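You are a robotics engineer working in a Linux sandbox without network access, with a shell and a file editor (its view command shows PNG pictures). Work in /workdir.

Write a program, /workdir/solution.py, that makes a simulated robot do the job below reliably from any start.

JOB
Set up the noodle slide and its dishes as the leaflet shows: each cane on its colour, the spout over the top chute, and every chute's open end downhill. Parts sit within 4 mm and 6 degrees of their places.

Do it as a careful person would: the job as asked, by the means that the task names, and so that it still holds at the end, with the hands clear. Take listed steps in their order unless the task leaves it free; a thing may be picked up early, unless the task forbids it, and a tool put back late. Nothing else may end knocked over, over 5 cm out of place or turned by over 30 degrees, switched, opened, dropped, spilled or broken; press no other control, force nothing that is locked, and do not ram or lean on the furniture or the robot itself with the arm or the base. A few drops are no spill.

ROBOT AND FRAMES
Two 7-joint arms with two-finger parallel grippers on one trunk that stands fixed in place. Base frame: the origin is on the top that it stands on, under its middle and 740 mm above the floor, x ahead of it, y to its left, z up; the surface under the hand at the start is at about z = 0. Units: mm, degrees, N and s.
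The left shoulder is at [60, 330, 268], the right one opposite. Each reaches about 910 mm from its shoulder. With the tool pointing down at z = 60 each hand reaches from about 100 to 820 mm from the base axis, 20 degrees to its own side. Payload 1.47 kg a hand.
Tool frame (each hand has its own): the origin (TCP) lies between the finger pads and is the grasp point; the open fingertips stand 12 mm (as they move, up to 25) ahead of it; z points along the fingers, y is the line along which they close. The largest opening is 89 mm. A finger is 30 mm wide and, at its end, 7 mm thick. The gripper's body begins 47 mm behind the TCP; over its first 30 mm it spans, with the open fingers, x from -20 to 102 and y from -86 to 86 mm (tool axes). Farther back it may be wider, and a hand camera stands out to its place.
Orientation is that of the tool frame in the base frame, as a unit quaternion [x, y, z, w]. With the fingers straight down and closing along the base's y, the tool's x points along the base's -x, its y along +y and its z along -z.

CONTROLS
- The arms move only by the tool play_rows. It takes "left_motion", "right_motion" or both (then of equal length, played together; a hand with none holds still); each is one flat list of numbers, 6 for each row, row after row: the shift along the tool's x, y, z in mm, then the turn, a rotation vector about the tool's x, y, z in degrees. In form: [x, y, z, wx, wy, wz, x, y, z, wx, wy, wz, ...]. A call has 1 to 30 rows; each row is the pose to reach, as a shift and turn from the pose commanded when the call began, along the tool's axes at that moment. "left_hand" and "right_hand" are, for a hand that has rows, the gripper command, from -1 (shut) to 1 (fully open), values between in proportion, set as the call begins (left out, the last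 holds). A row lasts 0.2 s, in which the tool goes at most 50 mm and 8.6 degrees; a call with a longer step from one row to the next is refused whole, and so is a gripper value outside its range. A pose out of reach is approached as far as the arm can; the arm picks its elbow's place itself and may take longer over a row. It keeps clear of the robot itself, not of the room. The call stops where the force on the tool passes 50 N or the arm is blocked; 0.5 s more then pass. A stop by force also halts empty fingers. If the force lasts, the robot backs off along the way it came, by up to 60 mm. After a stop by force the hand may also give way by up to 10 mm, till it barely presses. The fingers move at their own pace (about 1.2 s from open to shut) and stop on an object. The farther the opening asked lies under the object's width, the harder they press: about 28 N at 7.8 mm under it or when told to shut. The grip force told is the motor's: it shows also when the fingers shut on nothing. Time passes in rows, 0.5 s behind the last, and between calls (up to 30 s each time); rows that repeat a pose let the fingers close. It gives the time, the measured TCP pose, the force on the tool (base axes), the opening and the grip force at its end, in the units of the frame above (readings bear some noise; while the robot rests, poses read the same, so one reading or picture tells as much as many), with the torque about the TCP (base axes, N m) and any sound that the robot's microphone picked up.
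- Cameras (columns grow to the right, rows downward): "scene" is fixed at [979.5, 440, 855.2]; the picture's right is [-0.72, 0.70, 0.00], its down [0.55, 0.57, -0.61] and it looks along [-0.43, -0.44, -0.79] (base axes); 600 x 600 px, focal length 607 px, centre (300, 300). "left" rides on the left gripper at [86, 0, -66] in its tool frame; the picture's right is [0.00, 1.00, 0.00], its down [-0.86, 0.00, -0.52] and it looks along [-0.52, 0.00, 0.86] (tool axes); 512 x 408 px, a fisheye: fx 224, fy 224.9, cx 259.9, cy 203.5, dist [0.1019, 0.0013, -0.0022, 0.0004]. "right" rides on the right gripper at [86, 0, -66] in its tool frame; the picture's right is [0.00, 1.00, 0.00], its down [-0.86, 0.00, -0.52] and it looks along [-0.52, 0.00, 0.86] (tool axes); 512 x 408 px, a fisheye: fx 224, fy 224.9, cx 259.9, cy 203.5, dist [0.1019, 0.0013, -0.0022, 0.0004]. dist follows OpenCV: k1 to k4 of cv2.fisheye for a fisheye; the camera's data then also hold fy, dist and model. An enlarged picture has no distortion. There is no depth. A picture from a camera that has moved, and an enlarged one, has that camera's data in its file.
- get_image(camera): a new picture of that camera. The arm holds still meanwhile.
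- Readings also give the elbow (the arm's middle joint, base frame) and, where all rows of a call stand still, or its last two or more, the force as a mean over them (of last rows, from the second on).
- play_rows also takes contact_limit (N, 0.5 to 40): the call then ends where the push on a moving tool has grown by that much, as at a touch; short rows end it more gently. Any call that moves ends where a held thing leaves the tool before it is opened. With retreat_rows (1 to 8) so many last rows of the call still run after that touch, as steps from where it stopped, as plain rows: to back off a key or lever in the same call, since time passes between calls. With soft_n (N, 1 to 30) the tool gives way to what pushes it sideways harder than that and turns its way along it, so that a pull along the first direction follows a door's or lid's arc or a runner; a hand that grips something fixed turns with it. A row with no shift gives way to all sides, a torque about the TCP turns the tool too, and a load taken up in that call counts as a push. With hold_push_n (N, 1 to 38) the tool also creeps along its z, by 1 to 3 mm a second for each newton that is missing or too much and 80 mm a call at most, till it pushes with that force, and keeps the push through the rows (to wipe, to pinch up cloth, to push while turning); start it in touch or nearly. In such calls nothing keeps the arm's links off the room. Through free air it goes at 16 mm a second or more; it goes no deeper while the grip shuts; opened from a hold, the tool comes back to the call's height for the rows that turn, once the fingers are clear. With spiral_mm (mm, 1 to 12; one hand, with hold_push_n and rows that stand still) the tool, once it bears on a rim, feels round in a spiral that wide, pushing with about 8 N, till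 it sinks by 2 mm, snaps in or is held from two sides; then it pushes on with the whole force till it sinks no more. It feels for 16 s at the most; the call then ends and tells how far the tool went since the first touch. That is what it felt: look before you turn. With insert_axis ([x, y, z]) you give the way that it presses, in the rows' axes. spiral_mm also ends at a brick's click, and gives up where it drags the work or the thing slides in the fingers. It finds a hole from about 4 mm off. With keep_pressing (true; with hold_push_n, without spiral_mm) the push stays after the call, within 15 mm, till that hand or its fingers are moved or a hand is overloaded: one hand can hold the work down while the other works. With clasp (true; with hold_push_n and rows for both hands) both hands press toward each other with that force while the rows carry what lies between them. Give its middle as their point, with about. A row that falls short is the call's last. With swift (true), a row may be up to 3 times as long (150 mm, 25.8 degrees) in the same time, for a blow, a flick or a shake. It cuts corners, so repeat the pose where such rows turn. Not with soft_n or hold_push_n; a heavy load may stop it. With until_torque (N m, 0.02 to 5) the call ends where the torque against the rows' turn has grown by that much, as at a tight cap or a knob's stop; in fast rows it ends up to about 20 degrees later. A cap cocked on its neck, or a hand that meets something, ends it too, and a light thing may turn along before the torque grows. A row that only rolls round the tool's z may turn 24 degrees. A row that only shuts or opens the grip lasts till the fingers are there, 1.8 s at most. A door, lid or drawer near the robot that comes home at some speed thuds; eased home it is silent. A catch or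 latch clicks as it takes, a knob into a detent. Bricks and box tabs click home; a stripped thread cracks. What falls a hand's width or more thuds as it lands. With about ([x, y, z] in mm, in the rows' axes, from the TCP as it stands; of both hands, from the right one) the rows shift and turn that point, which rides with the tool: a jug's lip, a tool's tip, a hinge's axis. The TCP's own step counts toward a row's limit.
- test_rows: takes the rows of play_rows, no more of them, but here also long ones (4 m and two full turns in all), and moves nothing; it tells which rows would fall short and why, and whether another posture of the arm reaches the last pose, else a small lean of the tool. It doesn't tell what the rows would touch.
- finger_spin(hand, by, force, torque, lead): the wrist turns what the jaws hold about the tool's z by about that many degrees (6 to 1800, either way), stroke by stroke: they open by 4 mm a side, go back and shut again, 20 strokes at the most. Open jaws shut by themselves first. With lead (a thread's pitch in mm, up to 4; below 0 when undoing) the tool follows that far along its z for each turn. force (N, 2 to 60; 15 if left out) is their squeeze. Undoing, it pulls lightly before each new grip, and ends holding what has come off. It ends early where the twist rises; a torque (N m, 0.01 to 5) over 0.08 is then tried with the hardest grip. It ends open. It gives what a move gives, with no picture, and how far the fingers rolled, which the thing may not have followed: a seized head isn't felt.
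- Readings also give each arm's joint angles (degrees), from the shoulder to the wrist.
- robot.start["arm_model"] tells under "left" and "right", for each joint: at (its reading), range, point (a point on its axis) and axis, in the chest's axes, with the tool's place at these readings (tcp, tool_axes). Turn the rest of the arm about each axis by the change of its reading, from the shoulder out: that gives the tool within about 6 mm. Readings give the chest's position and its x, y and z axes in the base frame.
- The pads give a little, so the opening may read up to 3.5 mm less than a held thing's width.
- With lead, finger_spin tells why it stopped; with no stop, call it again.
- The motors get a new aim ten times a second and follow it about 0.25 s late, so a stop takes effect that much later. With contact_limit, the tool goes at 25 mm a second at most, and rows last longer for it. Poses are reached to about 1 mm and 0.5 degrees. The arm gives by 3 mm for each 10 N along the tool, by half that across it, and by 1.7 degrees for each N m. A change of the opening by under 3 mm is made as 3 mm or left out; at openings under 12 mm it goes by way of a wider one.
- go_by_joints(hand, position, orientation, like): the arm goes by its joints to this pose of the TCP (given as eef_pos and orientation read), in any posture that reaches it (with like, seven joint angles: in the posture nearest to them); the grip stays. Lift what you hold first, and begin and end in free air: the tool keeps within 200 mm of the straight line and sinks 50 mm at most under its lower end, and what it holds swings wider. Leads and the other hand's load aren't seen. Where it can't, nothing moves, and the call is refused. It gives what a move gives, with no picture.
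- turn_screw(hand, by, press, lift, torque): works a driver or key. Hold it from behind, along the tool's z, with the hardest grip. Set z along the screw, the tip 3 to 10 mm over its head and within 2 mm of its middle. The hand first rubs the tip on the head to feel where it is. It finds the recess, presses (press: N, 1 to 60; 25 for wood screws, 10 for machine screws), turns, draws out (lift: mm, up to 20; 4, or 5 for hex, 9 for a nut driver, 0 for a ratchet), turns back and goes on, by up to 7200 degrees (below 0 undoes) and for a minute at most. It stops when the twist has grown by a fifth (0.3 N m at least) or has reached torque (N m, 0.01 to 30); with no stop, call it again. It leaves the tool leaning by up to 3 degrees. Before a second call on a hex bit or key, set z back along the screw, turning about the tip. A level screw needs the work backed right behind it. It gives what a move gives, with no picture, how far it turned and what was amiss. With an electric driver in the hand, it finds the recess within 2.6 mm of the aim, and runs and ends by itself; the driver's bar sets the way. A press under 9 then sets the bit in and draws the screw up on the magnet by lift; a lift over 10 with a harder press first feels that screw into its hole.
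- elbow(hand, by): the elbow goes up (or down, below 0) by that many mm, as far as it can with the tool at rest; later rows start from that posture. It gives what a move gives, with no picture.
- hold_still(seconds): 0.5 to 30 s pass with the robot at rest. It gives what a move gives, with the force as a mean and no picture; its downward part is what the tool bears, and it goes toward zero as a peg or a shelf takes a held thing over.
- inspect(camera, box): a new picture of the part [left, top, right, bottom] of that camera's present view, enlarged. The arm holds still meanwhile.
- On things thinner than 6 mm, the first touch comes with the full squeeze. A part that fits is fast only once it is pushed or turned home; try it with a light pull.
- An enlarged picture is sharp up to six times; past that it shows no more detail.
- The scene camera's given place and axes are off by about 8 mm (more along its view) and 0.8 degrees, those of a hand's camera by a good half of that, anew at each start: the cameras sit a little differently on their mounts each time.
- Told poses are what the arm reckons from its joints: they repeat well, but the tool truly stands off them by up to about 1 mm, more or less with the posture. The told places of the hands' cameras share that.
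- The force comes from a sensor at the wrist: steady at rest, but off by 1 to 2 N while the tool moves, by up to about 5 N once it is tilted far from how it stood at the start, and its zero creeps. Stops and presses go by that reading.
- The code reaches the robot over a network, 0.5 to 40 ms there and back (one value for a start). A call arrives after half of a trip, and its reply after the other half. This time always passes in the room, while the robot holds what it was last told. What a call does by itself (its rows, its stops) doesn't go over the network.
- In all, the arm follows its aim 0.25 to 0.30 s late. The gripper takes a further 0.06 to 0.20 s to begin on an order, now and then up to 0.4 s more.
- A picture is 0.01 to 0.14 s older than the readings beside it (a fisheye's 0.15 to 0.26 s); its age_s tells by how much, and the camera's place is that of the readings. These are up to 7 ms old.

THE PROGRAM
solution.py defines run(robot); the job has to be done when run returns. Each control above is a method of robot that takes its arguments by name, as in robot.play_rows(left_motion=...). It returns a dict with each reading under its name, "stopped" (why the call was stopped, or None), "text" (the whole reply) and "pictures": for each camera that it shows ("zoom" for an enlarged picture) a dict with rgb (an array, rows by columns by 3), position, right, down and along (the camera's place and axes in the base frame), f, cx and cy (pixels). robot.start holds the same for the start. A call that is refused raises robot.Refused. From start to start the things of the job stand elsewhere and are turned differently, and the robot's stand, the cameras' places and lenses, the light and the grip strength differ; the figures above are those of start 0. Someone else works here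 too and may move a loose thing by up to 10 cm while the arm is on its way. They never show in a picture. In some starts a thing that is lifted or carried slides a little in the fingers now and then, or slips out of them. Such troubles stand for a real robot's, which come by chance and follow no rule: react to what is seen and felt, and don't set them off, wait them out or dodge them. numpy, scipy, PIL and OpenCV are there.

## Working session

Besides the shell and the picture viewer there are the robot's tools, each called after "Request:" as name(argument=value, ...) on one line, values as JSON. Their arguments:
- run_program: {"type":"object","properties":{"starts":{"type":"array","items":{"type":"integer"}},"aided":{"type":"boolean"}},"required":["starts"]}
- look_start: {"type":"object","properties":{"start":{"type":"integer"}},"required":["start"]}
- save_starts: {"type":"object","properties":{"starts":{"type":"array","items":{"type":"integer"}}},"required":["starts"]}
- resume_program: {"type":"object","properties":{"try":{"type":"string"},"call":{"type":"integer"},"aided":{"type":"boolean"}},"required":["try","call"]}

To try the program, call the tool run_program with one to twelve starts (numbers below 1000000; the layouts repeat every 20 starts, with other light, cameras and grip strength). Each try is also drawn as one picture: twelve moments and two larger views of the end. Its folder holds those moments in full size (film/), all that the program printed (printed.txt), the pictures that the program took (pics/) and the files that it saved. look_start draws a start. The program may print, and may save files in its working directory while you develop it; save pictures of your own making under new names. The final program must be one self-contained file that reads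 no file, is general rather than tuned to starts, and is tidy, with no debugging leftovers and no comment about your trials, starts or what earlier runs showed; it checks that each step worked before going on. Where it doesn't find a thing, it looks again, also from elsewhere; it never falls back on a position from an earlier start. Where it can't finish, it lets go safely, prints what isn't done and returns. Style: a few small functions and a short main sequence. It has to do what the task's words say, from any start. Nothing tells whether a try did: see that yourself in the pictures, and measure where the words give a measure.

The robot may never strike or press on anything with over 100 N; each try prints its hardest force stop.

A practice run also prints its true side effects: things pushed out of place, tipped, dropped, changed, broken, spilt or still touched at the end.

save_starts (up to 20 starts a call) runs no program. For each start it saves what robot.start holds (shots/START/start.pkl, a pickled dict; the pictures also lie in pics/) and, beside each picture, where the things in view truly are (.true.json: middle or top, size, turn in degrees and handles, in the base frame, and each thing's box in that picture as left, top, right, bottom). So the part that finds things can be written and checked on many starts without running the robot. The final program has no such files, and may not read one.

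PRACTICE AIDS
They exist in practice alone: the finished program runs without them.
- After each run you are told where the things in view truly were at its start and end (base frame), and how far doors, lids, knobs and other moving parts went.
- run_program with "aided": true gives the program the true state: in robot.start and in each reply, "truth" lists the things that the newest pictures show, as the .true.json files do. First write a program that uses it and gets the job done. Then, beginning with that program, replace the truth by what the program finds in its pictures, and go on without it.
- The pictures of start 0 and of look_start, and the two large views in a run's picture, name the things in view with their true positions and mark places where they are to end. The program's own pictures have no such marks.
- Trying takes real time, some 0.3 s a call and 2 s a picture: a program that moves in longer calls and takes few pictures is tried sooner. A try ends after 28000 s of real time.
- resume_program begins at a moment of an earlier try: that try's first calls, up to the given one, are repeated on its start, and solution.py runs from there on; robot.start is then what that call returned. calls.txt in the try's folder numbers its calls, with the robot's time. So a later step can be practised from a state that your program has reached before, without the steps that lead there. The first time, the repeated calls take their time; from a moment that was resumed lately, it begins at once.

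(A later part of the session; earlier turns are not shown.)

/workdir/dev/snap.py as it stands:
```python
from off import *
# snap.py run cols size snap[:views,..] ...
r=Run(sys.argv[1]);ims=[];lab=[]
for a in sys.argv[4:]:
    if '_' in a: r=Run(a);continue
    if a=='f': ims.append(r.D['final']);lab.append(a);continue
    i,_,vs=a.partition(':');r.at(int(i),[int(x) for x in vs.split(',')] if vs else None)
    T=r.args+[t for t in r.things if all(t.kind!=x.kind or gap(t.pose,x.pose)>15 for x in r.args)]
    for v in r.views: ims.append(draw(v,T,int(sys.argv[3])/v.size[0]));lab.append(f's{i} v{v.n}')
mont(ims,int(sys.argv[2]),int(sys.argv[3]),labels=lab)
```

```bash
cd /workdir && ./py dev/snap.py 020_start47 4 480 157 158 160 166 f; cat src/c_*.py
```

```text
# ---------------------------------------------------------------- pictures

DIRECTIONS = 12


class Offset:
    """A small correction to a camera's told pose."""

    def __init__(self):
        self.pose = np.eye(4)


def told_pose(picture):
    matrix = pose(picture["position"])
    matrix[:3, :3] = np.c_[picture["right"], picture["down"], picture["along"]]
    return matrix


class Camera:
    """A camera's lens, its seat on what carries it, and its tint for cream."""

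    def __init__(self, picture, carrier):
        self.picture, self.seat = picture, inv(carrier) @ told_pose(picture)
        self.mount, self.cream = Offset(), np.float32([0.35, -0.1])

    def box(self, carrier, points):
        """The part of the camera's whole picture that holds these points."""
        seen = unit(apply(inv(carrier @ self.seat @ self.mount.pose), points))
        angle = np.arccos(seen[:, 2:]).clip(0, 1.2)
        fisheye = self.picture.get("dist")
        out = angle + fisheye[0] * angle ** 3 if fisheye is not None else np.tan(angle)
        pixels = unit(seen[:, :2]) * out * self.picture["f"] + (self.picture["cx"], self.picture["cy"])
        corners = np.clip([pixels.min(0), pixels.max(0)], 0, self.picture["rgb"].shape[1::-1])
        return [int(value) for value in corners.flat]


class View:
    """An enlarged picture, with the robot's own parts as they stood when it was taken."""

    def __init__(self, picture, camera, robot_parts):
        self.told, self.camera, self.robot_parts = told_pose(picture), camera, robot_parts
        self.mount, self.offset = camera.mount, Offset()
        self.focal = picture["f"]
        self.lens = np.array([[self.focal, 0, picture["cx"] - 0.5], [0, self.focal, picture["cy"] - 0.5], [0, 0, 1]])
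        self.image = cv2.GaussianBlur(picture["rgb"].astype(np.float32), (0, 0), 0.8)
        self.size = np.array(self.image.shape[1::-1])
        self._edge_maps = {}

    @property
    def pose(self):
        return self.told @ self.mount.pose @ self.offset.pose

    @property
    def eye(self):
        return self.pose[:3, 3]

    def scale(self, points):
        """Pixels to the mm at these points."""
        return self.focal / apply(inv(self.pose), points)[..., 2].clip(20)

    def project(self, points):
        seen = apply(inv(self.pose), points) @ self.lens.T
        return seen[..., :2] / seen[..., 2:].clip(1)

    def across(self, points, directions):
        """Unit normals, in the picture, of lines through points."""
        return unit((self.project(points + 0.1 * directions) - self.project(points))[:, ::-1] * (-1, 1))

    def frames(self, points):
        pixels = self.project(points)
        return ((pixels > 3) & (pixels < self.size - 4)).all(-1)

    def hidden(self, points, things):
        return np.any([thing.hides(points, self.eye) for thing in things], 0)

    def sample(self, pixels):
        return cv2.remap(self.image, pixels.astype(np.float32), None, cv2.INTER_CUBIC,
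                         borderMode=cv2.BORDER_REPLICATE)

    @cached_property
    def colour_maps(self):
        """For each colour and pixel, from 0 to 255, how well they agree."""
        warmth, hue = np.moveaxis(tints(self.image) - self.camera.cream, -1, 0)
        misfits = [((warmth - w - slope * (hue - h)) / w_spread) ** 2 + ((hue - h) / h_spread) ** 2
                   for w, h, w_spread, h_spread, slope in COLOURS.values()]
        return np.uint8(255 / (1 + (np.array(misfits) / 2.5) ** 2))

    def edge_maps(self, slack):
        """For each direction and pixel, from 0 to 255, how clear an edge lies within slack pixels."""
        if not self._edge_maps:
            level = np.log(self.image + 20)
            dx, dy = (cv2.Sobel(level, -1, *order, scale=1 / 8) for order in ((1, 0), (0, 1)))
            angles = np.arange(DIRECTIONS, dtype=np.float32) * np.pi / DIRECTIONS
            slopes = np.array([norm(dx * np.cos(a) + dy * np.sin(a), axis=-1) for a in angles])
            clear = (slopes - 1.5 * np.roll(slopes, DIRECTIONS // 2, 0)).clip(0) ** 2
            self._edge_maps[0] = np.uint8(255 * clear / (clear + 0.035 ** 2))
        if slack not in self._edge_maps:
            disc = cv2.getStructuringElement(cv2.MORPH_ELLIPSE, (2 * slack + 1,) * 2)
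            self._edge_maps[slack] = np.array([cv2.dilate(m, disc) for m in self._edge_maps[0]])
        return self._edge_maps[slack]


def tints(image):
    """Warmth, which changes much with the light, and hue from green to purple, which changes little."""
    return np.log(np.float32(image) + 6) @ np.float32([(0.62, 0.78), (0.16, -1.4), (-0.78, 0.62)])


def seen_rows(thing, view, rows, others):
    """Those of a thing's model rows that the view shows, and their share of the ones facing it."""
    rows = rows[~thing.hides(apply(thing.pose, rows[:, :3]), view.eye)]
    if others is None:
        return rows, 1.0
    points = apply(thing.pose, rows[:, :3])
    shown = view.frames(points)
    shown[shown] = ~view.hidden(points[shown], [t for t in others if t is not thing] + view.robot_parts)
    return rows[shown], shown.sum() / max(len(shown), 1)


class Pattern:
    """The edges and colours that a thing would show in one view, to be tried at nearby poses."""

    def __init__(self, thing, view, others, count):
        eye = apply(inv(thing.pose), view.eye)
        self.view, self.scale = view, view.scale(thing.middle)
        self.lines, self.share = seen_rows(thing, view, thing.shape.outline(eye)[:count], others)
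        self.patches, _ = seen_rows(thing, view, thing.shape.facing(eye, count), others)
        normals = view.across(apply(thing.pose, self.lines[:, :3]), self.lines[:, 3:] @ thing.pose[:3, :3].T)
        self.directions = np.rint(np.arctan2(normals[:, 1], normals[:, 0]) * DIRECTIONS / np.pi) % DIRECTIONS

    def _look_up(self, maps, layers, points, poses):
        """For each pose, the maps' mean over the points that are in the picture, and their share."""
        cameras = np.float32(self.view.lens @ inv(self.view.pose)[:3] @ poses).reshape(-1, 4)
        seen = (cameras @ np.float32(np.c_[points, np.ones(len(points))].T)).reshape(len(poses), 3, -1)
        x, y = np.int32(seen[:, :2] / seen[:, 2:].clip(1) + 0.5).transpose(1, 0, 2)
        width, height = self.view.image.shape[1::-1]
        inside = (x > 0) & (x < width) & (y > 0) & (y < height)
        values = maps.take((np.int32(layers) * height + y) * width + x, mode="clip") * inside
        count = inside.sum(1)
        return values.sum(1) / (255 * count.clip(1)), count / max(len(points), 1)

    def edges(self, poses, slack):
        maps = self.view.edge_maps(min(int(slack * self.scale + 0.5), 20))
        return self._look_up(maps, self.directions, self.lines[:, :3], poses)

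    def scores(self, poses, slack):
        """How well the view bears out each pose (0 to 1) with edges up to slack mm off, and how much it shows."""
        edges, framed = self.edges(poses, slack)
        colours, _ = self._look_up(self.view.colour_maps, self.patches[:, 3], self.patches[:, :3], poses)
        return edges * (0.25 + 0.75 * colours), self.share * framed


def scores(patterns, poses, slack):
    """The views' mean score for each pose, less for a pose that they hardly show."""
    merits, shares = np.array([pattern.scores(poses, slack) for pattern in patterns]).swapaxes(0, 1)
    shown = shares.sum(0)
    return (merits * shares).sum(0) / np.maximum(shown, min(2, shown.max()) + 1e-6)


def match(thing, views, others):
    """How well the views bear out a thing's pose, and how many whole views of it they amount to."""
    patterns = [Pattern(thing, view, others, 400) for view in views]
    return scores(patterns, thing.pose[None], 0.8)[0], sum(pattern.share for pattern in patterns)


def edge_errors(thing, view, others, reach):
    """Outline points, how far (mm) the picture's nearest edge lies from each, and in which direction."""
    rows = thing.shape.outline(apply(inv(thing.pose), view.eye))
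    rows, _ = seen_rows(thing, view, rows[view.frames(apply(thing.pose, rows[:, :3]))][:700], others)
    if len(rows) < 8:
        return None
    points = apply(thing.pose, rows[:, :3])
    pixels, normals = view.project(points), view.across(points, rows[:, 3:] @ thing.pose[:3, :3].T)
    rates = np.stack([((view.project(points + 0.1 * axis) - pixels) * normals).sum(1) for axis in np.eye(3)], 1) * 10
    scale = norm(rates, axis=1)
    span = np.ceil(reach * np.median(scale)) + 2
    steps = np.arange(-span, span + 0.1, 0.5)
    probes = pixels[:, None] + steps[:, None] * normals[:, None]
    profile = sum(view.sample(probes + k * normals[:, None, ::-1] * (-1, 1)) for k in (-1.2, 0, 1.2)) / 3
    slope = norm(profile[:, 2:] - profile[:, :-2], axis=2) / (profile.mean((1, 2))[:, None] + 20)
    before, here, after, steps = slope[:, :-2], slope[:, 1:-1], slope[:, 2:], steps[2:-2]
    merit = ((here > before) & (here >= after) & (here > 0.02)) * here / (here + 0.06)
    best = np.arange(len(points)), (merit * np.exp(-1.5 * (steps / span) ** 2)).argmax(1)
    bend = np.maximum(2 * here[best] - before[best] - after[best], 1e-6)
    found = steps[best[1]] + (0.25 * (after[best] - before[best]) / bend).clip(-0.5, 0.5)
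    return points, rates / scale[:, None], found / scale, merit[best] / (0.15 ** 2 + (0.3 / scale) ** 2)


def fit(things, views, free, others, reaches=(2, 1.5, 1, 0.8)):
    """Moves things and camera offsets till the outlines lie on the pictures' edges.

    free gives, for each that may move, how far it may be off along and about its own axes.
    """
    slots = {item: slice(6 * i, 6 * i + 6) for i, item in enumerate(free)}
    stiffness = np.concatenate(list(free.values())).clip(1e-3) ** -2.0
    moved = np.zeros(len(stiffness))
    for reach in reaches:
        normal, pull = np.diag(stiffness), -stiffness * moved
        for thing, view in itertools.product(things, views):
            measured = edge_errors(thing, view, others, reach)
            if measured is None:
                continue
            points, ways, errors, weights = measured
            weights = weights * min(1, 40 / len(points)) / (1 + (2.5 * errors / reach) ** 2)
            slopes = np.zeros((len(points), len(moved)))
            for item, frame, sign in ((thing, thing.pose, 1), (view.mount, view.pose, -1), (view.offset, view.pose, -1)):
                if item in slots:
                    levers = np.radians(np.cross(points - frame[:3, 3], ways))
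                    slopes[:, slots[item]] = sign * np.c_[ways @ frame[:3, :3], levers @ frame[:3, :3]]
            normal += slopes.T @ (weights[:, None] * slopes)
            pull += slopes.T @ (weights * errors)
        step = np.linalg.solve(normal, pull)
        moved += step
        for item, slot in slots.items():
            item.pose = item.pose @ pose(step[slot][:3], step[slot][3:])


def home_in(thing, views, others, spread, slacks=(3, 2, 1)):
    """Moves a thing to the best of many poses tried within spread (along and about its own axes)."""
    random, spread = np.random.default_rng(0), np.array(spread, float)
    for slack in slacks:
        patterns = [Pattern(thing, view, others, 200) for view in views]
        for _ in range(2):
            trials = random.normal(size=(250, 6)) * spread * random.random((250, 2)).repeat(3, 1)
            pivots = random.random((250, 1)) * 2 * thing.shape.middle[2]
            moves = np.tile(np.eye(4), (250, 1, 1))
            moves[:, :3, :3] = Rotation.from_rotvec(trials[:, 3:], degrees=True).as_matrix()
            moves[:, :3, 3] = trials[:, :3] + pivots * (UP - moves[:, :3, 2])
            poses = np.vstack([thing.pose @ moves, [thing.pose]])
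            merit = scores(patterns, poses, slack) + scores(patterns, poses, slack / 3)
            thing.pose = poses[merit.argmax()]
            spread *= 0.75
    return merit.max() / 2


def guesses(model, attitudes, views, spots, known=()):
    """The likeliest poses, with their scores, of a thing like model that rests on one of these spots."""
    tiles = np.unique((spots[:, :2] - spots[:, :2].min(0)) // 150, axis=0, return_inverse=True)[1].ravel()
    for tile in range(tiles.max() + 1):
        centre = spots[tiles == tile].mean(0)
        shifts = spots[tiles == tile] - centre
        probes = spots[tiles == tile] + min(model.shape.middle[2], 25) * UP
        shown = {view: view.frames(probes) & ~view.hidden(probes, [*known, *view.robot_parts]) for view in views}
        near = [view for view in views if shown[view].any()]
        promise = 0
        for tried, attitude in enumerate(shuffled([attitudes])):
            if not near or (tried > 7 and promise < 0.3):
                break
            thing = model.resting(attitude, centre)
            poses = np.tile(thing.pose, (len(shifts), 1, 1))
            poses[:, :3, 3] += shifts
            patterns = [Pattern(thing, view, None, 90) for view in near]
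            for pattern in patterns:
                pattern.share = 0.2 + 0.8 * shown[pattern.view]
            merit = scores(patterns, poses, 3.5)
            promise = max(promise, merit.max())
            for _ in range(3):
                best = merit.argmax()
                yield merit[best], model.copy(poses[best].copy())
                merit[norm(shifts - shifts[best], axis=1) < 18] = 0


def distinct(ranked, count, known=()):
    """The best few of (score, thing) pairs, without near repeats and those that clash with known things."""
    kept = []
    for _, thing in sorted(ranked, key=lambda pair: -pair[0]):
        new = all(norm(thing.middle - k.middle) > 14 or norm(thing.pose[:3, :3] - k.pose[:3, :3]) > 0.6 for k in kept)
        if new and not thing.clashes(known):
            kept.append(thing)
        if len(kept) == count:
            break
    return kept


def evidence(thing, views, others):
    """How much more of the pictures' edges a pose explains than it misses."""
    patterns = [Pattern(thing, view, others, 400) for view in views]
    return sum(len(p.lines) * (p.edges(thing.pose[None], slack)[0][0] - 0.4) for p in patterns for slack in (0.5, 1.3))


def refined(thing, views, others, slack, lean, alikes):
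    """A copy of thing at the best pose within about slack mm and lean degrees, or at one that looks alike."""
    trial, leans = thing.copy(), np.minimum(thing.shape.turns(1.5 * slack)[:2], lean)
    home_in(trial, views, others, (slack, slack, slack, *leans, 3))
    fit([trial], views, {trial: (3, 3, 3, *leans, 3)}, others)
    if alikes and thing.kind in LOOK_ALIKES:
        trial = max((thing.copy(trial.pose @ change) for change in LOOK_ALIKES[thing.kind]),
                    key=lambda alike: (alike.bottom > -4, evidence(alike, views, others)))
        fit([trial], views, {trial: (3, 3, 3, *leans, 8)}, others, (3, 2, 1.5, 1, 0.8))
    return trial


def slid(thing):
    """The poses of a part that has slid down in the fingers."""
    return [along_z(-drop) @ thing.pose for drop in (6, 12, 18)]


def tipped(thing):
    """The poses of a part whose foot stands on an edge."""
    top = along_z(2 * thing.shape.middle[2])
    return [thing.pose @ top @ pose(turn=14 * spin(angle)[:3, 0]) @ inv(top) for angle in range(0, 360, 72)]


def pin_down(thing, views, others, slack=4, known=False, rivals=()):
    """Makes a pose that is up to slack mm off exact, and tells how well the views bear it out.

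    The thing keeps its lean, and if known its turn, unless another one or one of the rival poses is clearly better.
    """
    views = [view for view in views if view.frames(thing.middle)] or views
    others = [other for other in others if other is not thing]
    weights = {refined(thing, views, others, slack, 0.3, not known): 1 if 2 < thing.lean < 178 else 1.12,
               refined(thing, views, others, slack, 12, True): 1,
               **{refined(thing.copy(at), views, others, 3, 4, False): 1 for at in rivals}}
    thing.pose = max(weights, key=lambda trial: weights[trial] * evidence(trial, views, others)).pose
    return match(thing, views, others)[0]
```

View /workdir/tmp/a.png

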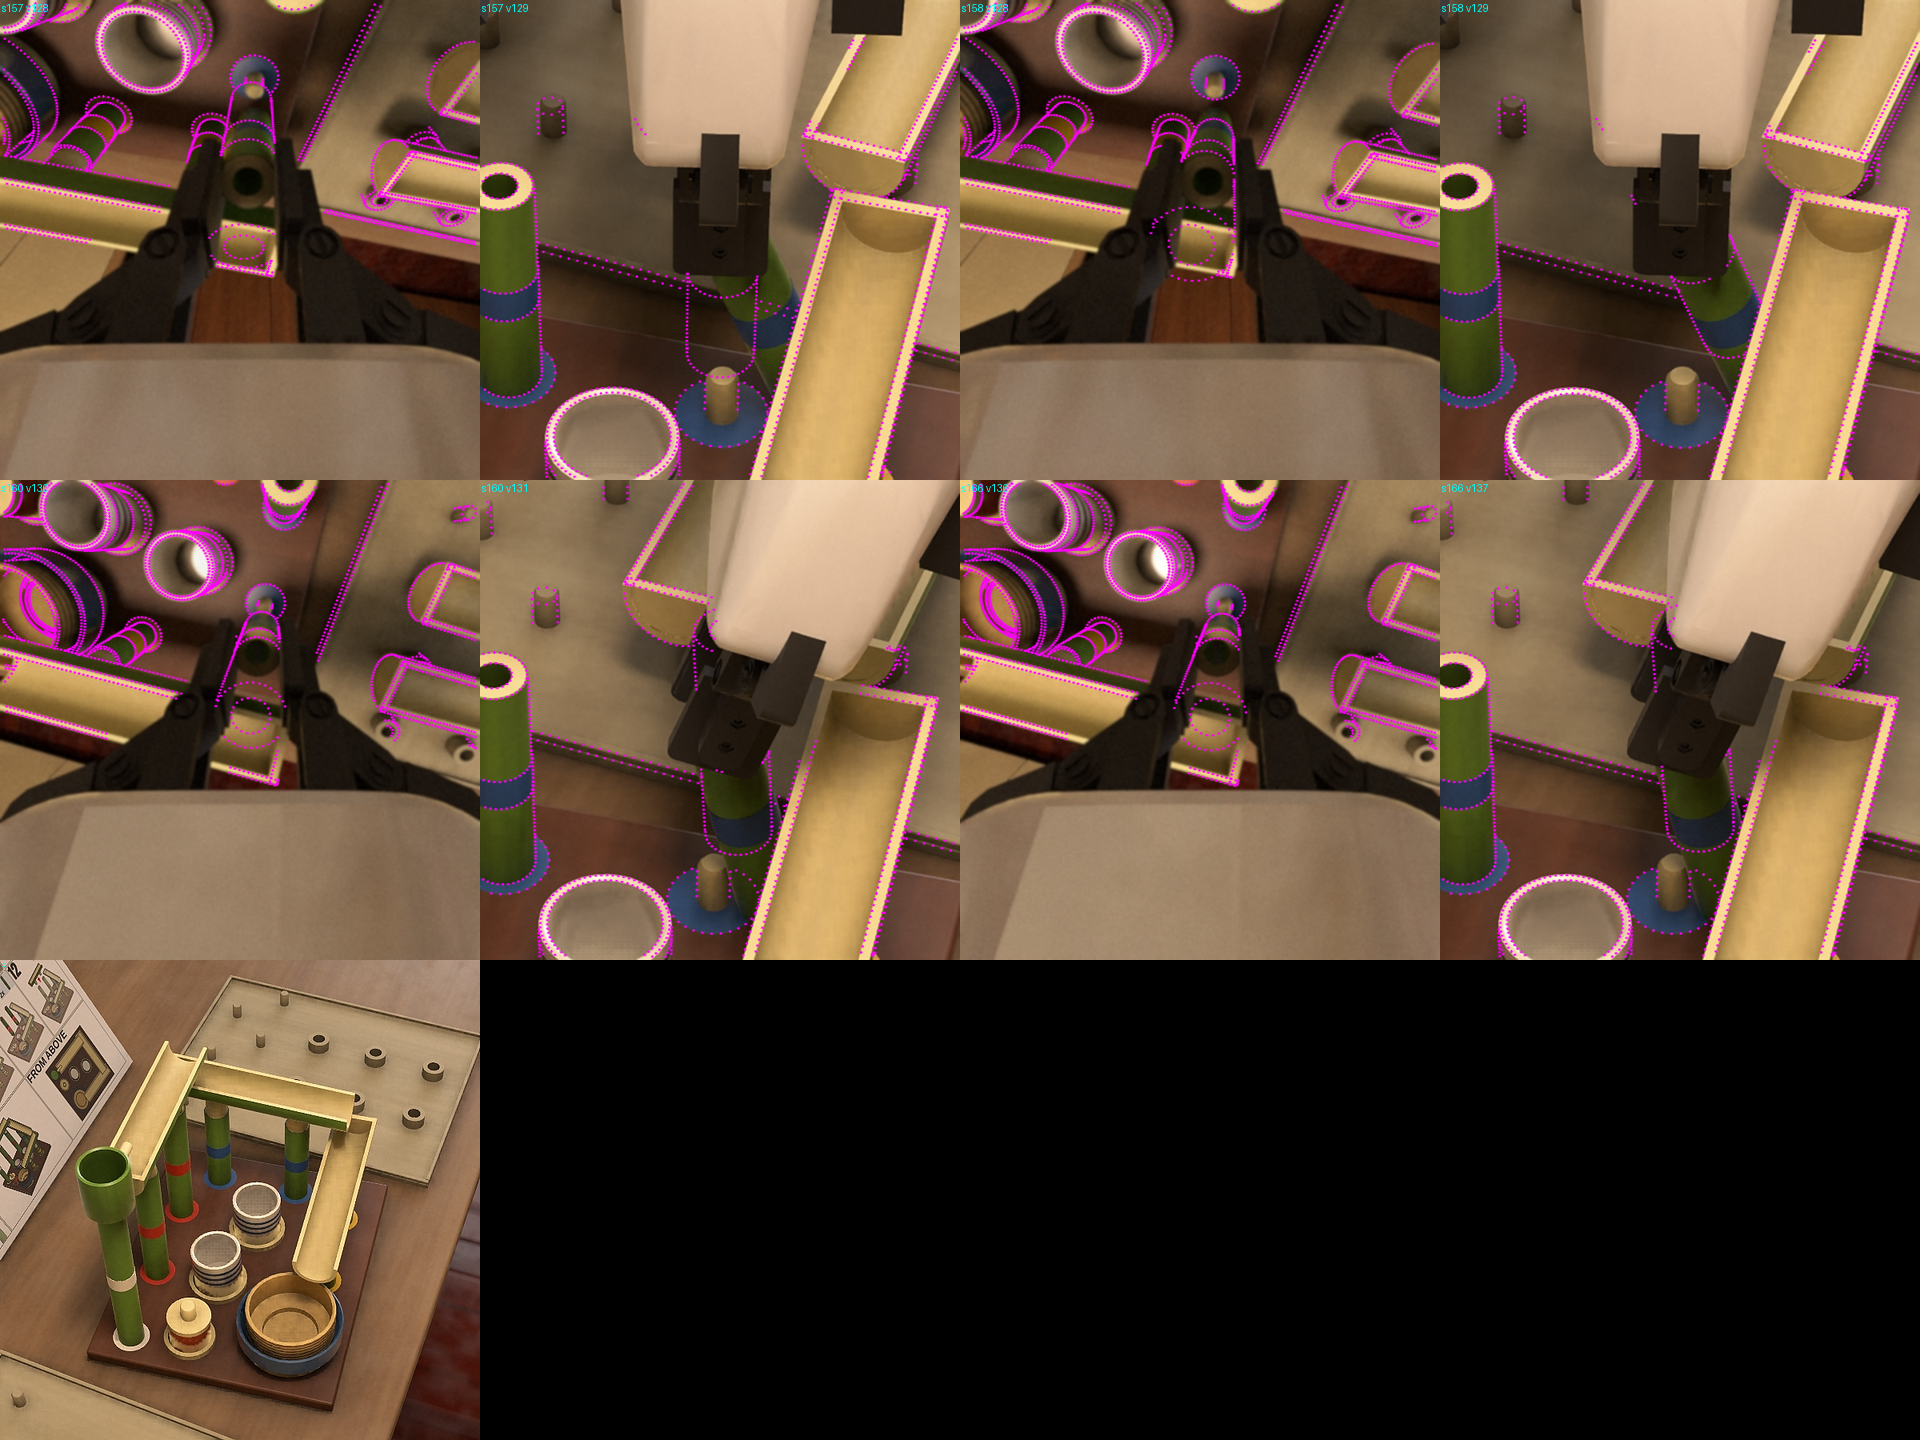

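```bash
cd /workdir && ./lq 020_start47 425 525 | cut -c1-200; echo; ./lq 020_start40 211 245 1 | cut -c1-200 | head -30; echo;  ./lq 020_start44 212 275 1| cut -c1-200 | head -50; cat tmp/t12.py
```

```text
>> search s179 call 443 v147,v148,v149,v150 [596.1 39.7 0] 150
 = pin_down s181-182 <chute [636.5 -64.4 55.1 17.7 13.7 -80.9] > v151,v152,v153,v154,v155 -> 0.49
>> search s184 call 475 v156,v157,v158,v159 [539.3 224.2 0] 150
 = pin_down s186-187 <chute [520.3 231.9 14 -40.3 22.4 55.6] > v160,v161,v162,v163,v164 -> 0.74
 + <chute [520.3 231.9 14 -40.3 22.4 55.6] > loose
>> advance s189 call 490 <blue cane 
 PLAN left <blue cane [322.3 234.7 0.1 0 0.3 -88.7] > w 24/46 seatc 0 src [323.4 234.8 81.6 -9.6 2.4 -15.3] roll 184 dst [589.2 36 97.5 9.9 0.8 -175.4] roll 36
 = pin_down s192-193 <blue cane [322.3 236 -1.1 -0.1 -0 -84.7] > v165,v166 3 -> 0.86
 = pin_down s194-195 <blue cane [323.2 235.6 -0.4 -0.1 -0 -91.4] > v167 3 -> 0.87
!! advance it slipped out of the fingers
 = base s196 v168 moved [0.01, -0.05, 0.04] 0.87 0.55 0.84 0.87 0.91 0.50 0.91 0.34 0.30 0.92 0.87
>> search s197 call 521 v171,v172,v173,v174 [323.3 236.1 0] 150
 + <blue cane [324.9 235.4 -0.4 -0.3 -0.3 -99.9] > loose
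>> advance s198 call 521 <blue cane 
 PLAN left <blue cane [324.9 235.4 -0.4 -0.3 -0.3 -99.9] > w 24/46 seatc 0 src [324.7 233.9 81.1 -2.1 9.9 -76] roll 129 dst [589.1 36 97.5 9.9 1.2 -173.3] roll 38
 = pin_down s201-202 <blue cane [324.8 233.2 1.3 0.2 -0.2 -99.4] > v175,v176 3 -> 0.85
 = pin_down s203-204 <blue cane [324.9 235.2 -0.6 -0.1 -0.1 -100.1] > v177 3 -> 0.77
 = align s205-206 <blue cane [591.1 36.2 47.2 0.2 0.5 163.1] > v178,v179 3 -> 0.87
 = sink True
 = align s209-210 <blue cane [590.2 36.3 16.2 -0.1 0.1 163.7] > v180,v181 -> 0.88
 + <blue cane [590.2 36.3 16.2 -0.1 0.1 163.7] > BUILT [0.1 -0.1 0.2 0.2 -0.1 0]

>> advance s70 call 216 <pot 
 PLAN right <pot [493.6 -388.3 36.4 -0.5 -0.2 89.2] > w 38/60 seatc 0 src [491.6 -403.2 40.2 6.6 49 81.3] roll 66 dst [494.9 -350.3 39.8 0 30.4 -90] roll 252
 217 405.60 r 1 right_hand [330.1 -519.6 359.7 -0.2 0.1 94.8] F [0.2 0.1 0.4] w 60.0 
 220 410.90 r 7 [485.5 -444.4 63.4 6.5 49 81.1] F [0.4 -1.2 -0.3] w 60.0 
 = pin_down s73-74 <pot [494.7 -389.2 38.9 -0 0.1 93.8] > v70,v71 3 -> 0.61
 223 412.60 r 2 [487 -444.9 66.3 6.8 49.1 82.2] F [0.7 -0.8 -0.6] w 60.0 
 224 415.30 r 11 cl [492.1 -403.4 42.8 6.8 49.2 82.1] F [0.3 -0.7 -0.2] w 60.0 
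 = pin_down s75-76 <pot [494.7 -388.5 6.7 -0.3 -1.6 -94.1] > v72 3 -> 0.74
 226 417.20 r 5 [485.9 -445.3 66.9 6.8 49.1 82.2] F [0.5 -1.1 -0.2] w 60.0 
>> recheck s77 call 226 <pot [493.6 -388.3 36.4 -0.5 -0.2 89.2] >
 227 418.90 r 5 [486.1 -446.1 261.1 6.9 49.2 81.4] F [0.9 -0.7 -0.3] w 60.0 
 230 423.60 r 1 right_hand [577.3 -416.6 346.3 -0.4 13.5 30] F [0.2 0 -0.2] w 88.8 
 = pin_down s79-80 <pot [494.2 -388.9 6.1 0.3 0.1 -95.3] > v73,v74,v75,v76,v77 -> 0.67
 + <pot [494.2 -388.9 6.1 0.3 0.1 -95.3] > loose
!! advance the fingers did not get hold of it
 = base s82 v78 moved [0.06, -0.01, 0.05] 0.90 0.53 0.86 0.92 0.90
>> advance s83 call 248 <pot 
 PLAN right <pot [494.2 -388.9 6.1 0.3 0.1 -95.3] > w 38/60 seatc 0 src [494.4 -388.8 45.4 -0.3 -0.1 31.1] roll 141 dst [438.7 -2.3 55.3 -0 -0 -43.8] roll 265
 249 455.90 r 1 right_hand [330.6 -519.1 359.9 0 -0 94.9] F [0.3 0.7 0.5] w 60.0 

>> advance s74 call 217 <pot 
 PLAN right <pot [559.2 -426.2 5.5 0.2 0.3 -91.6] > w 38/60 seatc 0 src [559.4 -426 44.9 -0.2 -0.3 -81.5] roll 251 dst [572.5 -164.7 55.3 0 -0 44.1] roll 154
 218 404.60 r 1 right_hand [330.3 -519.6 359.7 0.2 0.2 94.8] F [0.3 -0.4 0.6] w 59.6 
 223 413.60 r 6 [559.6 -425.6 92.8 -0.1 -0.2 -81.4] F [0.4 -0.4 0.6] w 59.6 
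 = pin_down s77-78 <pot [557.7 -423 6.9 0.3 -0 -93.4] > v73,v74 3 -> 0.38
 226 415.30 r 2 [557.9 -423.4 94.3 -0.5 -0 -81.4] F [0.1 -0.5 0.3] w 59.6 
 227 418.10 r 11 cl [557.8 -423.2 46 -0.5 -0 -81.4] F [0.3 -0.4 0.4] w 59.6 
 = pin_down s79-80 <pot [551.5 -422.1 32.8 18.6 -15.9 83.4] > v75 3 -> 0.05
 229 419.90 r 5 [558 -423.6 94.4 -0.5 -0 -81.4] F [0.4 -0.3 0.1] w 59.6 
>> recheck s81 call 229 <pot [559.2 -426.2 5.5 0.2 0.3 -91.6] >
 230 421.40 r 4 [557.3 -423.3 259 -0.5 -0.2 -81.5] F [0.3 -0.5 0.4] w 59.6 
 236 431.10 r 1 right_hand [446.6 -599.6 322.3 11.9 40.4 118.5] F [0.5 0 0.4] w 88.8 
 = pin_down s83-84 <pot [553 -419.4 12.7 7 -24.4 -94.5] > v76,v77,v78 -> 0.07
!! advance the fingers did not get hold of it
 = base s86 v79 moved [0.06, -0.03, 0.01] 0.83 0.61 0.77 0.84 0.83
>> search s87 call 258 v82,v83,v84,v85 [559.3 -426.1 0] 150
 + <pot [512.9 -386.2 6.2 3.1 1.7 -89.8] > loose
>> advance s88 call 258 <pot 
 PLAN right <pot [512.9 -386.2 6.2 3.1 1.7 -89.8] > w 38/60 seatc 0 src [515 -385 45.5 -3.1 -1.7 -106.1] roll 280 dst [572.6 -164.6 55.3 0 -0 45.8] roll 152
 259 467.60 r 1 right_hand [595 -319.2 324.8 3.9 -30 -47.8] F [0.2 -0.4 0.2] w 59.6 
 262 471.80 r 6 [517.3 -383.7 93.7 -3.2 -1.8 -105.9] F [0.5 -0.2 0.3] w 59.6 
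 = pin_down s91-92 <pot [514.6 -385.5 6.3 0.1 0.2 -92.6] > v86,v87 3 -> 0.74
 265 473.60 r 2 [514.4 -385.2 93.9 -0.3 -0 -106.1] F [0.3 -0.1 0.4] w 59.6 
 266 476.30 r 11 cl [515.5 -385.1 46.2 0.1 -0.2 -106.1] F [0.5 -0.3 0.7] w 59.6 
 = pin_down s93-94 <pot [514.9 -384.7 6.7 -0.2 -0.5 -89.8] > v88 3 -> 0.66
 268 478.20 r 1 right_hand [515.5 -385.2 46.3 0.1 -0.2 -106.1] F [0.3 -0.2 1] w 37.2 
 269 480.00 r 6 [515.6 -384.9 70.1 0.2 -0.3 -106.1] F [0.6 -0.3 0] w 37.2 
 270 482.90 r 27 [534.4 -312.3 90.3 0.2 -0.2 -55.2] F [0.8 -0.2 0.7] w 0.0 stopped in row 10 (right hand): the held thing left the tool; the commanded pose is now the measured one stopped in
!! advance it slipped out of the fingers
 271 484.30 r 4 [534.6 -312.5 258.8 0.1 -0.2 -55.4] F [0.4 -0.4 0.4] w 0.0 
 = base s95 v89 moved [0.09, 0.0, 0.05] 0.83 0.62 0.78 0.83 0.83
 281 495.80 r 1 right_hand [435.3 -349.5 343.4 4 17.6 137.6] F [0.6 -0.3 0.6] w 88.4 
# t12.py which(align|pin_down) kinds RUNS : re-fit logged calls, compare with truth
from off import *
import re
def calls(name,which):
    L=open(f'runs/{name}/log.txt').read().splitlines();first=False
    for l in L:
        if l.startswith('>> advance'):first=True
        if '= '+which in l:
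            i,j=map(int,re.search(r's(\d+)-(\d+)',l).groups());m=re.search(r'true-est \[([^\]]*)\] tilt (\d+)',l)
            yield i,j,re.search(r'<([a-z ]+) \[',l)[1],(np.array(m[1].split(),float),int(m[2])) if m else None,first
            if which=='align':first=False
if __name__=='__main__':
  for name in sys.argv[2:]:
    r=Run(name)
    for i,j,kind,tr,first in calls(name,'align'):
        if kind not in sys.argv[1].split(',') or not first:continue
        post=r.at(j).args[0];T=r.at(i).table();t=r.args[0];pre=t.copy();v=r.views[0];x=unit((v.eye-t.middle)*(1,1,0));M=np.c_[x,np.cross(UP,x),UP]
        true=np.r_[post.middle[:2],post.bottom]+tr[0] if tr else np.r_[post.middle[:2],post.bottom]
        out=[]
        for dz in (0,7,15):
            t=pre.copy(along_z(true[2]-pre.bottom+dz)@pre.pose);r.at(i);t0=time.time()
            s=T.align(t,r.views,slid(t));out.append(' '.join('%4.1f'%a for a in (np.r_[t.middle[:2],t.bottom]-true)@M)+' l%4.1f %.2f'%(t.lean,s))
        print(name[4:],i,kind,'*' if tr else ' ',' | '.join(out),'%.1fs'%(time.time()-t0),flush=True)
```

```bash
cd /workdir && cat src/d_*.py src/e_*.py
```

```text
# ---------------------------------------------------------------- the robot

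OPEN = 88.8
HEADROOM = 300
UPPER_ARM, FOREARM, WRIST_OFFSET, WRIST_DEPTH = 298, 351, 76, 247


class Setback(Exception):
    """Something went wrong that another try may mend."""


class Arm:
    def __init__(self, rig, name):
        self.rig, self.name, self.side = rig, name, 1 if name == "left" else -1
        self.shoulder = np.add(rig.state["chest position"], rig.state["arm_model"][name]["point"][0])
        self.park = self.tool(np.array([330, 520 * self.side, 360]), -UP, 50)
        self.aim, self.load, self.load_width = self.pose, None, 0

    @property
    def pose(self):
        turn = Rotation.from_quat(self.rig.state[self.name + "_orientation"]).as_rotvec(degrees=True)
        return pose(self.rig.state[self.name + "_eef_pos"], turn)

    @property
    def opening(self):
        return self.rig.state[self.name + "_gripper_width"]

    @property
    def held(self):
        return self.load and self.load.copy(self.pose @ self.load.pose)

    def tool(self, position, direction, roll):
        """The pose that points in direction, with the camera rolled that far from the shoulder's side."""
        z = unit(direction)
        y = unit(np.cross(z, self.shoulder - position))
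        matrix = pose(position)
        matrix[:3, :3] = np.c_[np.cross(y, z), y, z]
        return matrix @ spin(-self.side * roll)

    def roll(self, tools):
        x, y, _, _ = (inv(tools) @ np.r_[self.shoulder, 1]).T
        return np.degrees(np.arctan2(self.side * y, x)) % 360

    def strain(self, tools):
        """0 for a pose within easy reach, more near the arm's limits, and infinite beyond them."""
        x, y, z, _ = (inv(tools) @ np.r_[self.shoulder, 1]).T
        stretch = np.hypot(np.hypot(x, y) - WRIST_OFFSET, z + WRIST_DEPTH)
        wrist = (tools @ (0, 0, -200, 1)).T
        excess = np.clip([(stretch - 590) / 42, (260 - stretch) / 110, (abs(self.roll(tools) - 168) - 120) / 30,
                          (200 - np.hypot(x, y)) / 80, (300 - np.hypot(*wrist[:2])) / 70, (200 - wrist[0]) / 60,
                          (-self.side * wrist[1] - 220) / 80], 0, None)
        return np.where(excess.max(0) > 1, np.inf, (excess ** 2).sum(0)).T

    def limbs(self, tool):
        """Points along the upper arm and the forearm, with the elbow up."""
        wrist = apply(tool, (*WRIST_OFFSET * unit(apply(inv(tool), self.shoulder)[:2]), -WRIST_DEPTH))
        stretch, out = norm(wrist - self.shoulder), unit(wrist - self.shoulder)
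        along = (UPPER_ARM ** 2 - FOREARM ** 2 + stretch ** 2) / (2 * stretch)
        elbow = self.shoulder + along * out + np.sqrt(UPPER_ARM ** 2 - along ** 2) * unit(UP - out[2] * out)
        return np.vstack([np.linspace(self.shoulder, elbow, 8), np.linspace(elbow, wrist, 10)])

    def raised(self, tool, height):
        """The pose lifted to that height, or as near to it as the arm reaches."""
        lifted = (along_z(lift) @ tool for lift in np.arange(height - tool[2, 3], 0, -10))
        return next((higher for higher in lifted if self.strain(higher) < np.inf), tool)

    def viewpoint(self, target, lean, roll):
        """A pose over everything from which the camera sees target, with about this lean and roll."""
        options = grid(*[np.linspace(-1, 1, 11)] * 2, 1, range(50, 300, 45))
        behind_lens = pitch(25) @ pose(-self.rig.cameras[self.name].seat[:3, 3])
        tools = np.array([self.tool(target + option[:3] * max(420 - target[2], 220), -option[:3], option[3])
                          for option in options]) @ behind_lens
        misses = norm((options - (*lean, 1, roll)) / (0.2, 0.2, 1, 60), axis=1) ** 2
        return tools[(2 * self.strain(tools) + misses + 50 * (tools[:, 2, 2] > -0.6)).argmin()]

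    def way(self, start, end, step=42):
        """Poses at most step apart on a straight way that keeps the wrist within its range."""
        first, last = (np.r_[p[:3, 3], p[:3, 2], self.roll(p)] for p in (start, end))
        for count in itertools.count(int(gap(start, end) / step) + 1):
            poses = [self.tool(v[:3], v[3:6], v[6]) for v in np.linspace(first, last, count + 1)]
            if max(norm((b - a)[:3, :3]) for a, b in zip(poses, poses[1:])) < 0.18:
                return poses[1:]

    def path(self, corners, step):
        legs = [(start, end) for start, end in zip(corners, corners[1:]) if norm(end - start) > 0.01]
        return [tool for start, end in legs for tool in (*self.way(start, end, step), end)]

    def follow(self, poses, **options):
        """Goes through the poses, and tells whether it reached the last.

        Rows count from the arm's aim, about which the measured pose scatters a little.
        """
        for first in range(0, len(poses), 30):
            part = poses[first:first + 30]
            drift = as_row(inv(self.aim) @ self.pose)
            drift *= 0.4 if norm(drift) < 1.5 else 1
            into = inv(self.aim @ pose(drift[:3], drift[3:]))
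            rows = np.ravel([as_row(into @ target) for target in part]).tolist()
            reply = self.rig.call("play_rows", **{self.name + "_motion": rows}, **options)
            self.aim = part[-1]
            if self.load and (self.opening < self.load_width / 2 or "left the tool" in str(reply["stopped"])):
                self.load = None
                raise Setback("it slipped out of the fingers")
            if reply["stopped"] or not is_near(self.pose, part[-1], 7, 2.5):
                return False
        return True

    def slide(self, end, step=15, **options):
        return self.follow(self.way(self.pose, end, step) + [end], **options)

    def swing(self, end):
        """Goes to a nearby pose in free air by the joints, which undoes the twist that rows put into the arm."""
        x, y, _ = apply(end, -WRIST_DEPTH * UP) - self.shoulder
        now = self.rig.state[self.name + "_joint angles"]
        like = [np.degrees(np.arctan2(-self.side * y, x)), now[1], 0, now[3], 0, now[5], self.roll(end) - 180]
        reply = self.rig.call("go_by_joints", hand=self.name, position=end[:3, 3].tolist(), like=np.array(like).tolist(),
                              orientation=Rotation.from_matrix(end[:3, :3]).as_quat().tolist())
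        self.aim = end
        return not reply["stopped"]

    def travel(self, corners):
        poses = self.path([self.pose, *corners], 28 if self.load else 42)
        for free, (*part,) in itertools.groupby(poses, lambda tool: not self.load and tool[2, 3] > HEADROOM - 1):
            if free:
                hops = [hop for hop in part[-1:0:-7][::-1] if self.strain(hop) < np.inf]
                through = (self.pose[2, 3] > HEADROOM - 45 or self.follow(part[:1])) and all(map(self.swing, hops))
            else:
                through = self.follow(self.way(self.pose, part[0]) + part[1:])
            if not through:
                raise Setback(f"the {self.name} arm did not get through")

    def grip(self, opening):
        if abs(opening - self.opening) > 1:
            self.rig.call("play_rows", **{self.name + "_motion": [0] * 6,
                                          self.name + "_hand": 2 * min(opening, OPEN) / OPEN - 1})


class Rig:
    """The robot with its newest readings."""

    def __init__(self, robot):
        self.robot, self.state = robot, dict(robot.start)
        self.arms = {name: Arm(self, name) for name in ("left", "right")}
        self.cameras = {name: Camera(robot.start["pictures"][name], self.carrier(name)) for name in (*self.arms, "scene")}

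    def call(self, control, **arguments):
        try:
            reply = getattr(self.robot, control)(**arguments)
        except self.robot.Refused as refusal:
            raise Setback(f"the robot refused: {refusal}") from refusal
        self.state.update(reply)
        return reply

    def carrier(self, camera_name):
        return self.arms[camera_name].pose if camera_name in self.arms else np.eye(4)

    def look(self, points, *camera_names):
        """Enlarged views of these points, from those of the cameras that have them in sight."""
        views = []
        for name in camera_names:
            left, top, right, bottom = box = self.cameras[name].box(self.carrier(name), points)
            if min(right - left, bottom - top) > 20:
                picture = self.call("inspect", camera=name, box=box)["pictures"]["zoom"]
                parts = [Thing("hand", arm.pose, hand_shape(round(arm.opening))) for arm in self.arms.values()]
                parts += [Thing("camera", arm.pose, CAMERA_SHAPE) for arm in self.arms.values() if arm.name != name]
                views.append(View(picture, self.cameras[name], parts))
        return views


# ---------------------------------------------------------------- planning

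AMPLE = 22
BUDGET = 36
BACK_OFF = along_z(-48)
HOVER, LIFT = 12, 24
Grasp = namedtuple("Grasp", "pose width opening cost")
Plan = namedtuple("Plan", "arm thing at grasp source seat target")


class Seat(Thing):
    """A place for a part: how deep it sinks in there, whether any turn will do, and what speaks against it."""

    def __init__(self, kind, at, depth, any_turn=True, cost=0):
        super().__init__(kind, at)
        self.depth, self.any_turn, self.cost = depth, any_turn, cost

    def goal(self, at):
        return nearest_turn(self.pose, at) if self.any_turn else self.pose

    def bears(self, other):
        """Whether the part in the other seat rests on the part in this one."""
        return other.pose[2, 3] > self.pose[2, 3] + 1 and norm((other.pose - self.pose)[:2, 3]) < 45

    def holds(self, thing):
        turn = as_row(inv(self.goal(thing.pose)) @ thing.pose)[3:]
        return thing.kind == self.kind and norm(thing.middle - self.middle) < 3.2 and norm(turn) < 4.5


def cloud_of(things):
    points = np.vstack([thing.points[::2] for thing in things])
    return np.float32(points[points[:, 2] > 3])


def clearance(shapes, tools, cloud):
    """The least room, up to AMPLE, between the cloud and the shapes that the tool carries through these poses."""
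    room = AMPLE
    for shape in shapes:
        near = [cloud[:0]]
        for tool in tools:
            low = apply(tool, shape.middle)[2] - abs(tool[2, :3]) @ shape.half_size - AMPLE
            local = apply(np.float32(inv(tool)), cloud[cloud[:, 2] > low])
            near.append(local[(abs(local - shape.middle) < shape.half_size + AMPLE).all(1)])
        room = shape.distance(np.vstack(near)).min(initial=room)
    return room


def route(arm, start, end, shapes, cloud, lowest=0, detours=(0,), least=12):
    """The corners of the lowest way up, across and down that has ample room, or else the most; None below the least.

    Half way across it may lie to one side by any of the detours. Near its ends less room will do.
    """
    best, side = None, unit(np.cross(UP, (end - start)[:3, 3]))
    for height, detour in itertools.product(np.arange(max(lowest, min(start[2, 3], end[2, 3])), 480, 20), detours):
        rise, fall = arm.raised(start, height), arm.raised(end, height)
        straight = [rise, *arm.way(rise, fall)]
        corners = [rise, pose(detour * side) @ straight[len(straight) // 2], fall] if detour else [rise, fall]
        way = np.array([rise, *arm.path(corners, 15)])
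        if lowest or arm.strain(way[2:-3]).sum() < np.inf:
            room = min(2 * clearance(shapes, [*way[:3], *way[-3:]], cloud), clearance(shapes, way[3:-3], cloud))
            if room > least:
                best, least = [*corners, end], room
            if room == AMPLE:
                break
    return best


@lru_cache(None)
def grasps(kind):
    """Ways to take a part, as poses of the tool in the part's frame; the cost is low for a firm hold."""
    found = []
    for (width, end, length, cover), tilt in itertools.product(HOLDS[kind], (0, 10, 20, 30, 40, 50, 60, 75, 90)):
        bites = [(2, 8), (5, 6), (10, 6), (10, 10), (14, 14), (20, 6), (20, 18)]
        if tilt >= 30:
            corner_bite = (7 - 15.5 * np.cos(np.radians(tilt))) / np.sin(np.radians(tilt))
            bites += [(down, corner_bite) for down in (25, 45, length / 2)]
        for (down, bite), lean in itertools.product(bites, {tilt, -tilt}):
            tip = along_z(-down) @ pitch(180 + lean) @ along_z(bite)
            x, _, z = apply(inv(tip), grid(0, 0, np.arange(-length, 0))).T
            contact = ((abs(x) < 15) & (z < 0)).sum()
            if contact >= min(length, cover) and z.min() > -55:
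                for play, cost in ((11, 0), (5, 0.5)) if width < 70 else ((4.4, 0),):
                    cost += 60 / np.clip(contact, 8, 12 + length / 3) + tilt / 6 * (width < 10)
                    found.append(Grasp(end @ tip @ along_z(-finger_reach(width)), width, round(width + 2 * play), cost))
    return [grasp for grasp in found if fits_jaws(kind, grasp, grasp.pose)]


def fits_jaws(kind, grasp, tool):
    """Whether the hand, at this pose in a part's frame, is clear of the rest of the part."""
    points = apply(inv(tool), SHAPES[kind].surface[:, :3])
    beside = points[(abs(points[:, 1]) > grasp.width / 2 + 2.5) | (points[:, 2] < -40)]
    return clearance([hand_shape(grasp.width), hand_shape(grasp.opening), CAMERA_SHAPE], [np.eye(4)], beside) > 2


def effort(arm, tools):
    """What speaks against these poses of the tool, whatever stands about."""
    tilt = angle_between(tools[..., :3, 2], -UP)
    x, y, z = np.moveaxis(tools[..., :3, :] @ (0, 0, -WRIST_DEPTH, 1) - arm.shoulder, -1, 0)
    across = np.degrees(np.arctan2(-arm.side * y, x))
    cost = arm.strain(tools) + (np.clip([tilt / 30, (across - 35) / 15, (-z - 70) / 40], 0, None) ** 2).sum(0)
    return np.where(tilt < 81, cost, np.inf)


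def crowding(arm, tool, grasp, cloud):
    """A cost for the lack of room that the arm has at this pose and on its way there."""
    shapes = hand_shape(grasp.opening), CAMERA_SHAPE, hand_shape(grasp.width)
    room = lowest = min(Thing("hand", tool, shape).bottom for shape in shapes)
    if room > 2.5:
        near = cloud[norm(cloud - apply(tool, -150 * UP), axis=1) < 230]
        room = min(room, clearance(shapes, [tool], near))
    if room > 2.5:
        ways = [tool @ BACK_OFF, *(along_z(lift) @ tool @ BACK_OFF for lift in (50, 100)),
                *(along_z(lift) @ tool for lift in (30, 80))]
        limbs = norm(cloud[cloud[:, 2] > 50][::8, None] - arm.limbs(tool), axis=2).min() - 55
        room = min(room, limbs / 2, clearance(shapes[:2], ways, near))
    return (30 / min(room, 12) - 2.5 + max(20 - lowest, 0) / 8) if room > 2.5 else np.inf


def is_blind(arm, tool, at, cloud):
    """Whether something stands between the hand's camera and the foot of a part lifted from the pose at."""
    eye = (tool @ arm.rig.cameras[arm.name].seat)[:3, 3]
    sight_line = np.linspace(eye, at[:3, 3], 40)[:-5] + (LIFT + HOVER) * UP
    return KDTree(sight_line).query(cloud[cloud[:, 2] > sight_line[:, 2].min()], distance_upper_bound=9)[0].min() < 9


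class Stances:
    """An arm's poses at a thing, for each grasp and each turn about the thing's axis, and their costs so far."""

    def __init__(self, arm, thing, at, level, cloud):
        """Among the turns is one with the jaws level for a thing at the pose level."""
        self.arm, self.thing, self.at, self.cloud, self.checked = arm, thing, at, cloud, set()
        first = np.degrees(np.arctan2(level[2, 1], level[2, 0]))
        angles = (0, 180) if thing.kind == "chute" else first + np.arange(0, 360, 15)
        self.tools = at @ [spin(angle) for angle in angles] @ [[grasp.pose] for grasp in grasps(thing.kind)]
        self.costs = effort(arm, self.tools) + arm.strain(along_z(45) @ self.tools).clip(0, 6) / 2

    def shun(self, tools):
        for tool in tools:
            change = self.tools - tool
            self.costs += (norm(change[..., :3], axis=(2, 3)) < 0.6) * (2 + 3 * (norm(change[..., 3], axis=2) < 15))

    def check(self, index, turn):
        """Adds the cost of crowding to a pose, once; tells whether the pose is possible."""
        if (index, turn) not in self.checked:
            self.checked.add((index, turn))
            kind, tool, grasp = self.thing.kind, self.tools[index, turn], grasps(self.thing.kind)[index]
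            cost = crowding(self.arm, tool, grasp, self.cloud)
            fits = cost < np.inf and (kind not in KEYED or fits_jaws(kind, grasp, inv(self.at) @ tool))
            self.costs[index, turn] += cost + 3 * is_blind(self.arm, tool, self.at, self.cloud) if fits else np.inf
        return self.costs[index, turn] < np.inf


def handlings(arms, choices, seats, things, shunned):
    """Pairs of stances, at a part and at a seat."""
    for arm, thing in itertools.product(arms, choices):
        cloud = cloud_of(other for other in things if other is not thing)
        targets = [Stances(arm, seat, seat.pose, (seat if seat.any_turn else thing).pose, cloud) for seat in seats]
        for end in either_way_up(thing.shape.middle[2])[:1 + ("cane" in thing.kind)]:
            source = Stances(arm, thing, thing.pose @ end, thing.pose @ end, cloud)
            source.shun(shunned)
            yield from ((source, target) for target in targets)


def easiest(source, target, index):
    """The least cost so far of a grasp, and its turns at the source and the target."""
    here, there = source.costs[index], target.costs[index]
    start, end = (here.argmin(), there.argmin()) if target.thing.any_turn else [(here + there).argmin()] * 2
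    return here[start] + there[end] + target.thing.cost + grasps(source.thing.kind)[index].cost, start, end


def choose_plan(arms, choices, seats, things, shunned):
    """The easiest way to bring one of the choices to one of the seats, or None. Shunned poses have failed before."""
    pairs = list(handlings(arms, choices, seats, things, shunned))
    queue = sorted((easiest(*pair, index), number, index) for number, pair in enumerate(pairs)
                   for index in np.flatnonzero(pair[0].costs.min(1) + pair[1].costs.min(1) < BUDGET))
    while queue and queue[0][0][0] < BUDGET:
        (cost, start, end), number, index = heapq.heappop(queue)
        source, target = pairs[number]
        possible = source.check(index, start) and target.check(index, end)
        if not possible or easiest(source, target, index) != (cost, start, end):
            heapq.heappush(queue, (easiest(source, target, index), number, index))
            continue
        plan = Plan(source.arm, source.thing, source.at, grasps(source.thing.kind)[index],
                    source.tools[index, start], target.thing, target.tools[index, end])
        shapes = hand_shape(plan.grasp.width), CAMERA_SHAPE, plan.thing.shape.moved(inv(plan.source) @ plan.at)
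        lifted, over_seat = along_z(LIFT) @ plan.source, along_z(plan.seat.depth + LIFT) @ plan.target
        if route(plan.arm, lifted, over_seat, shapes, source.cloud):
            return plan
    return None
```

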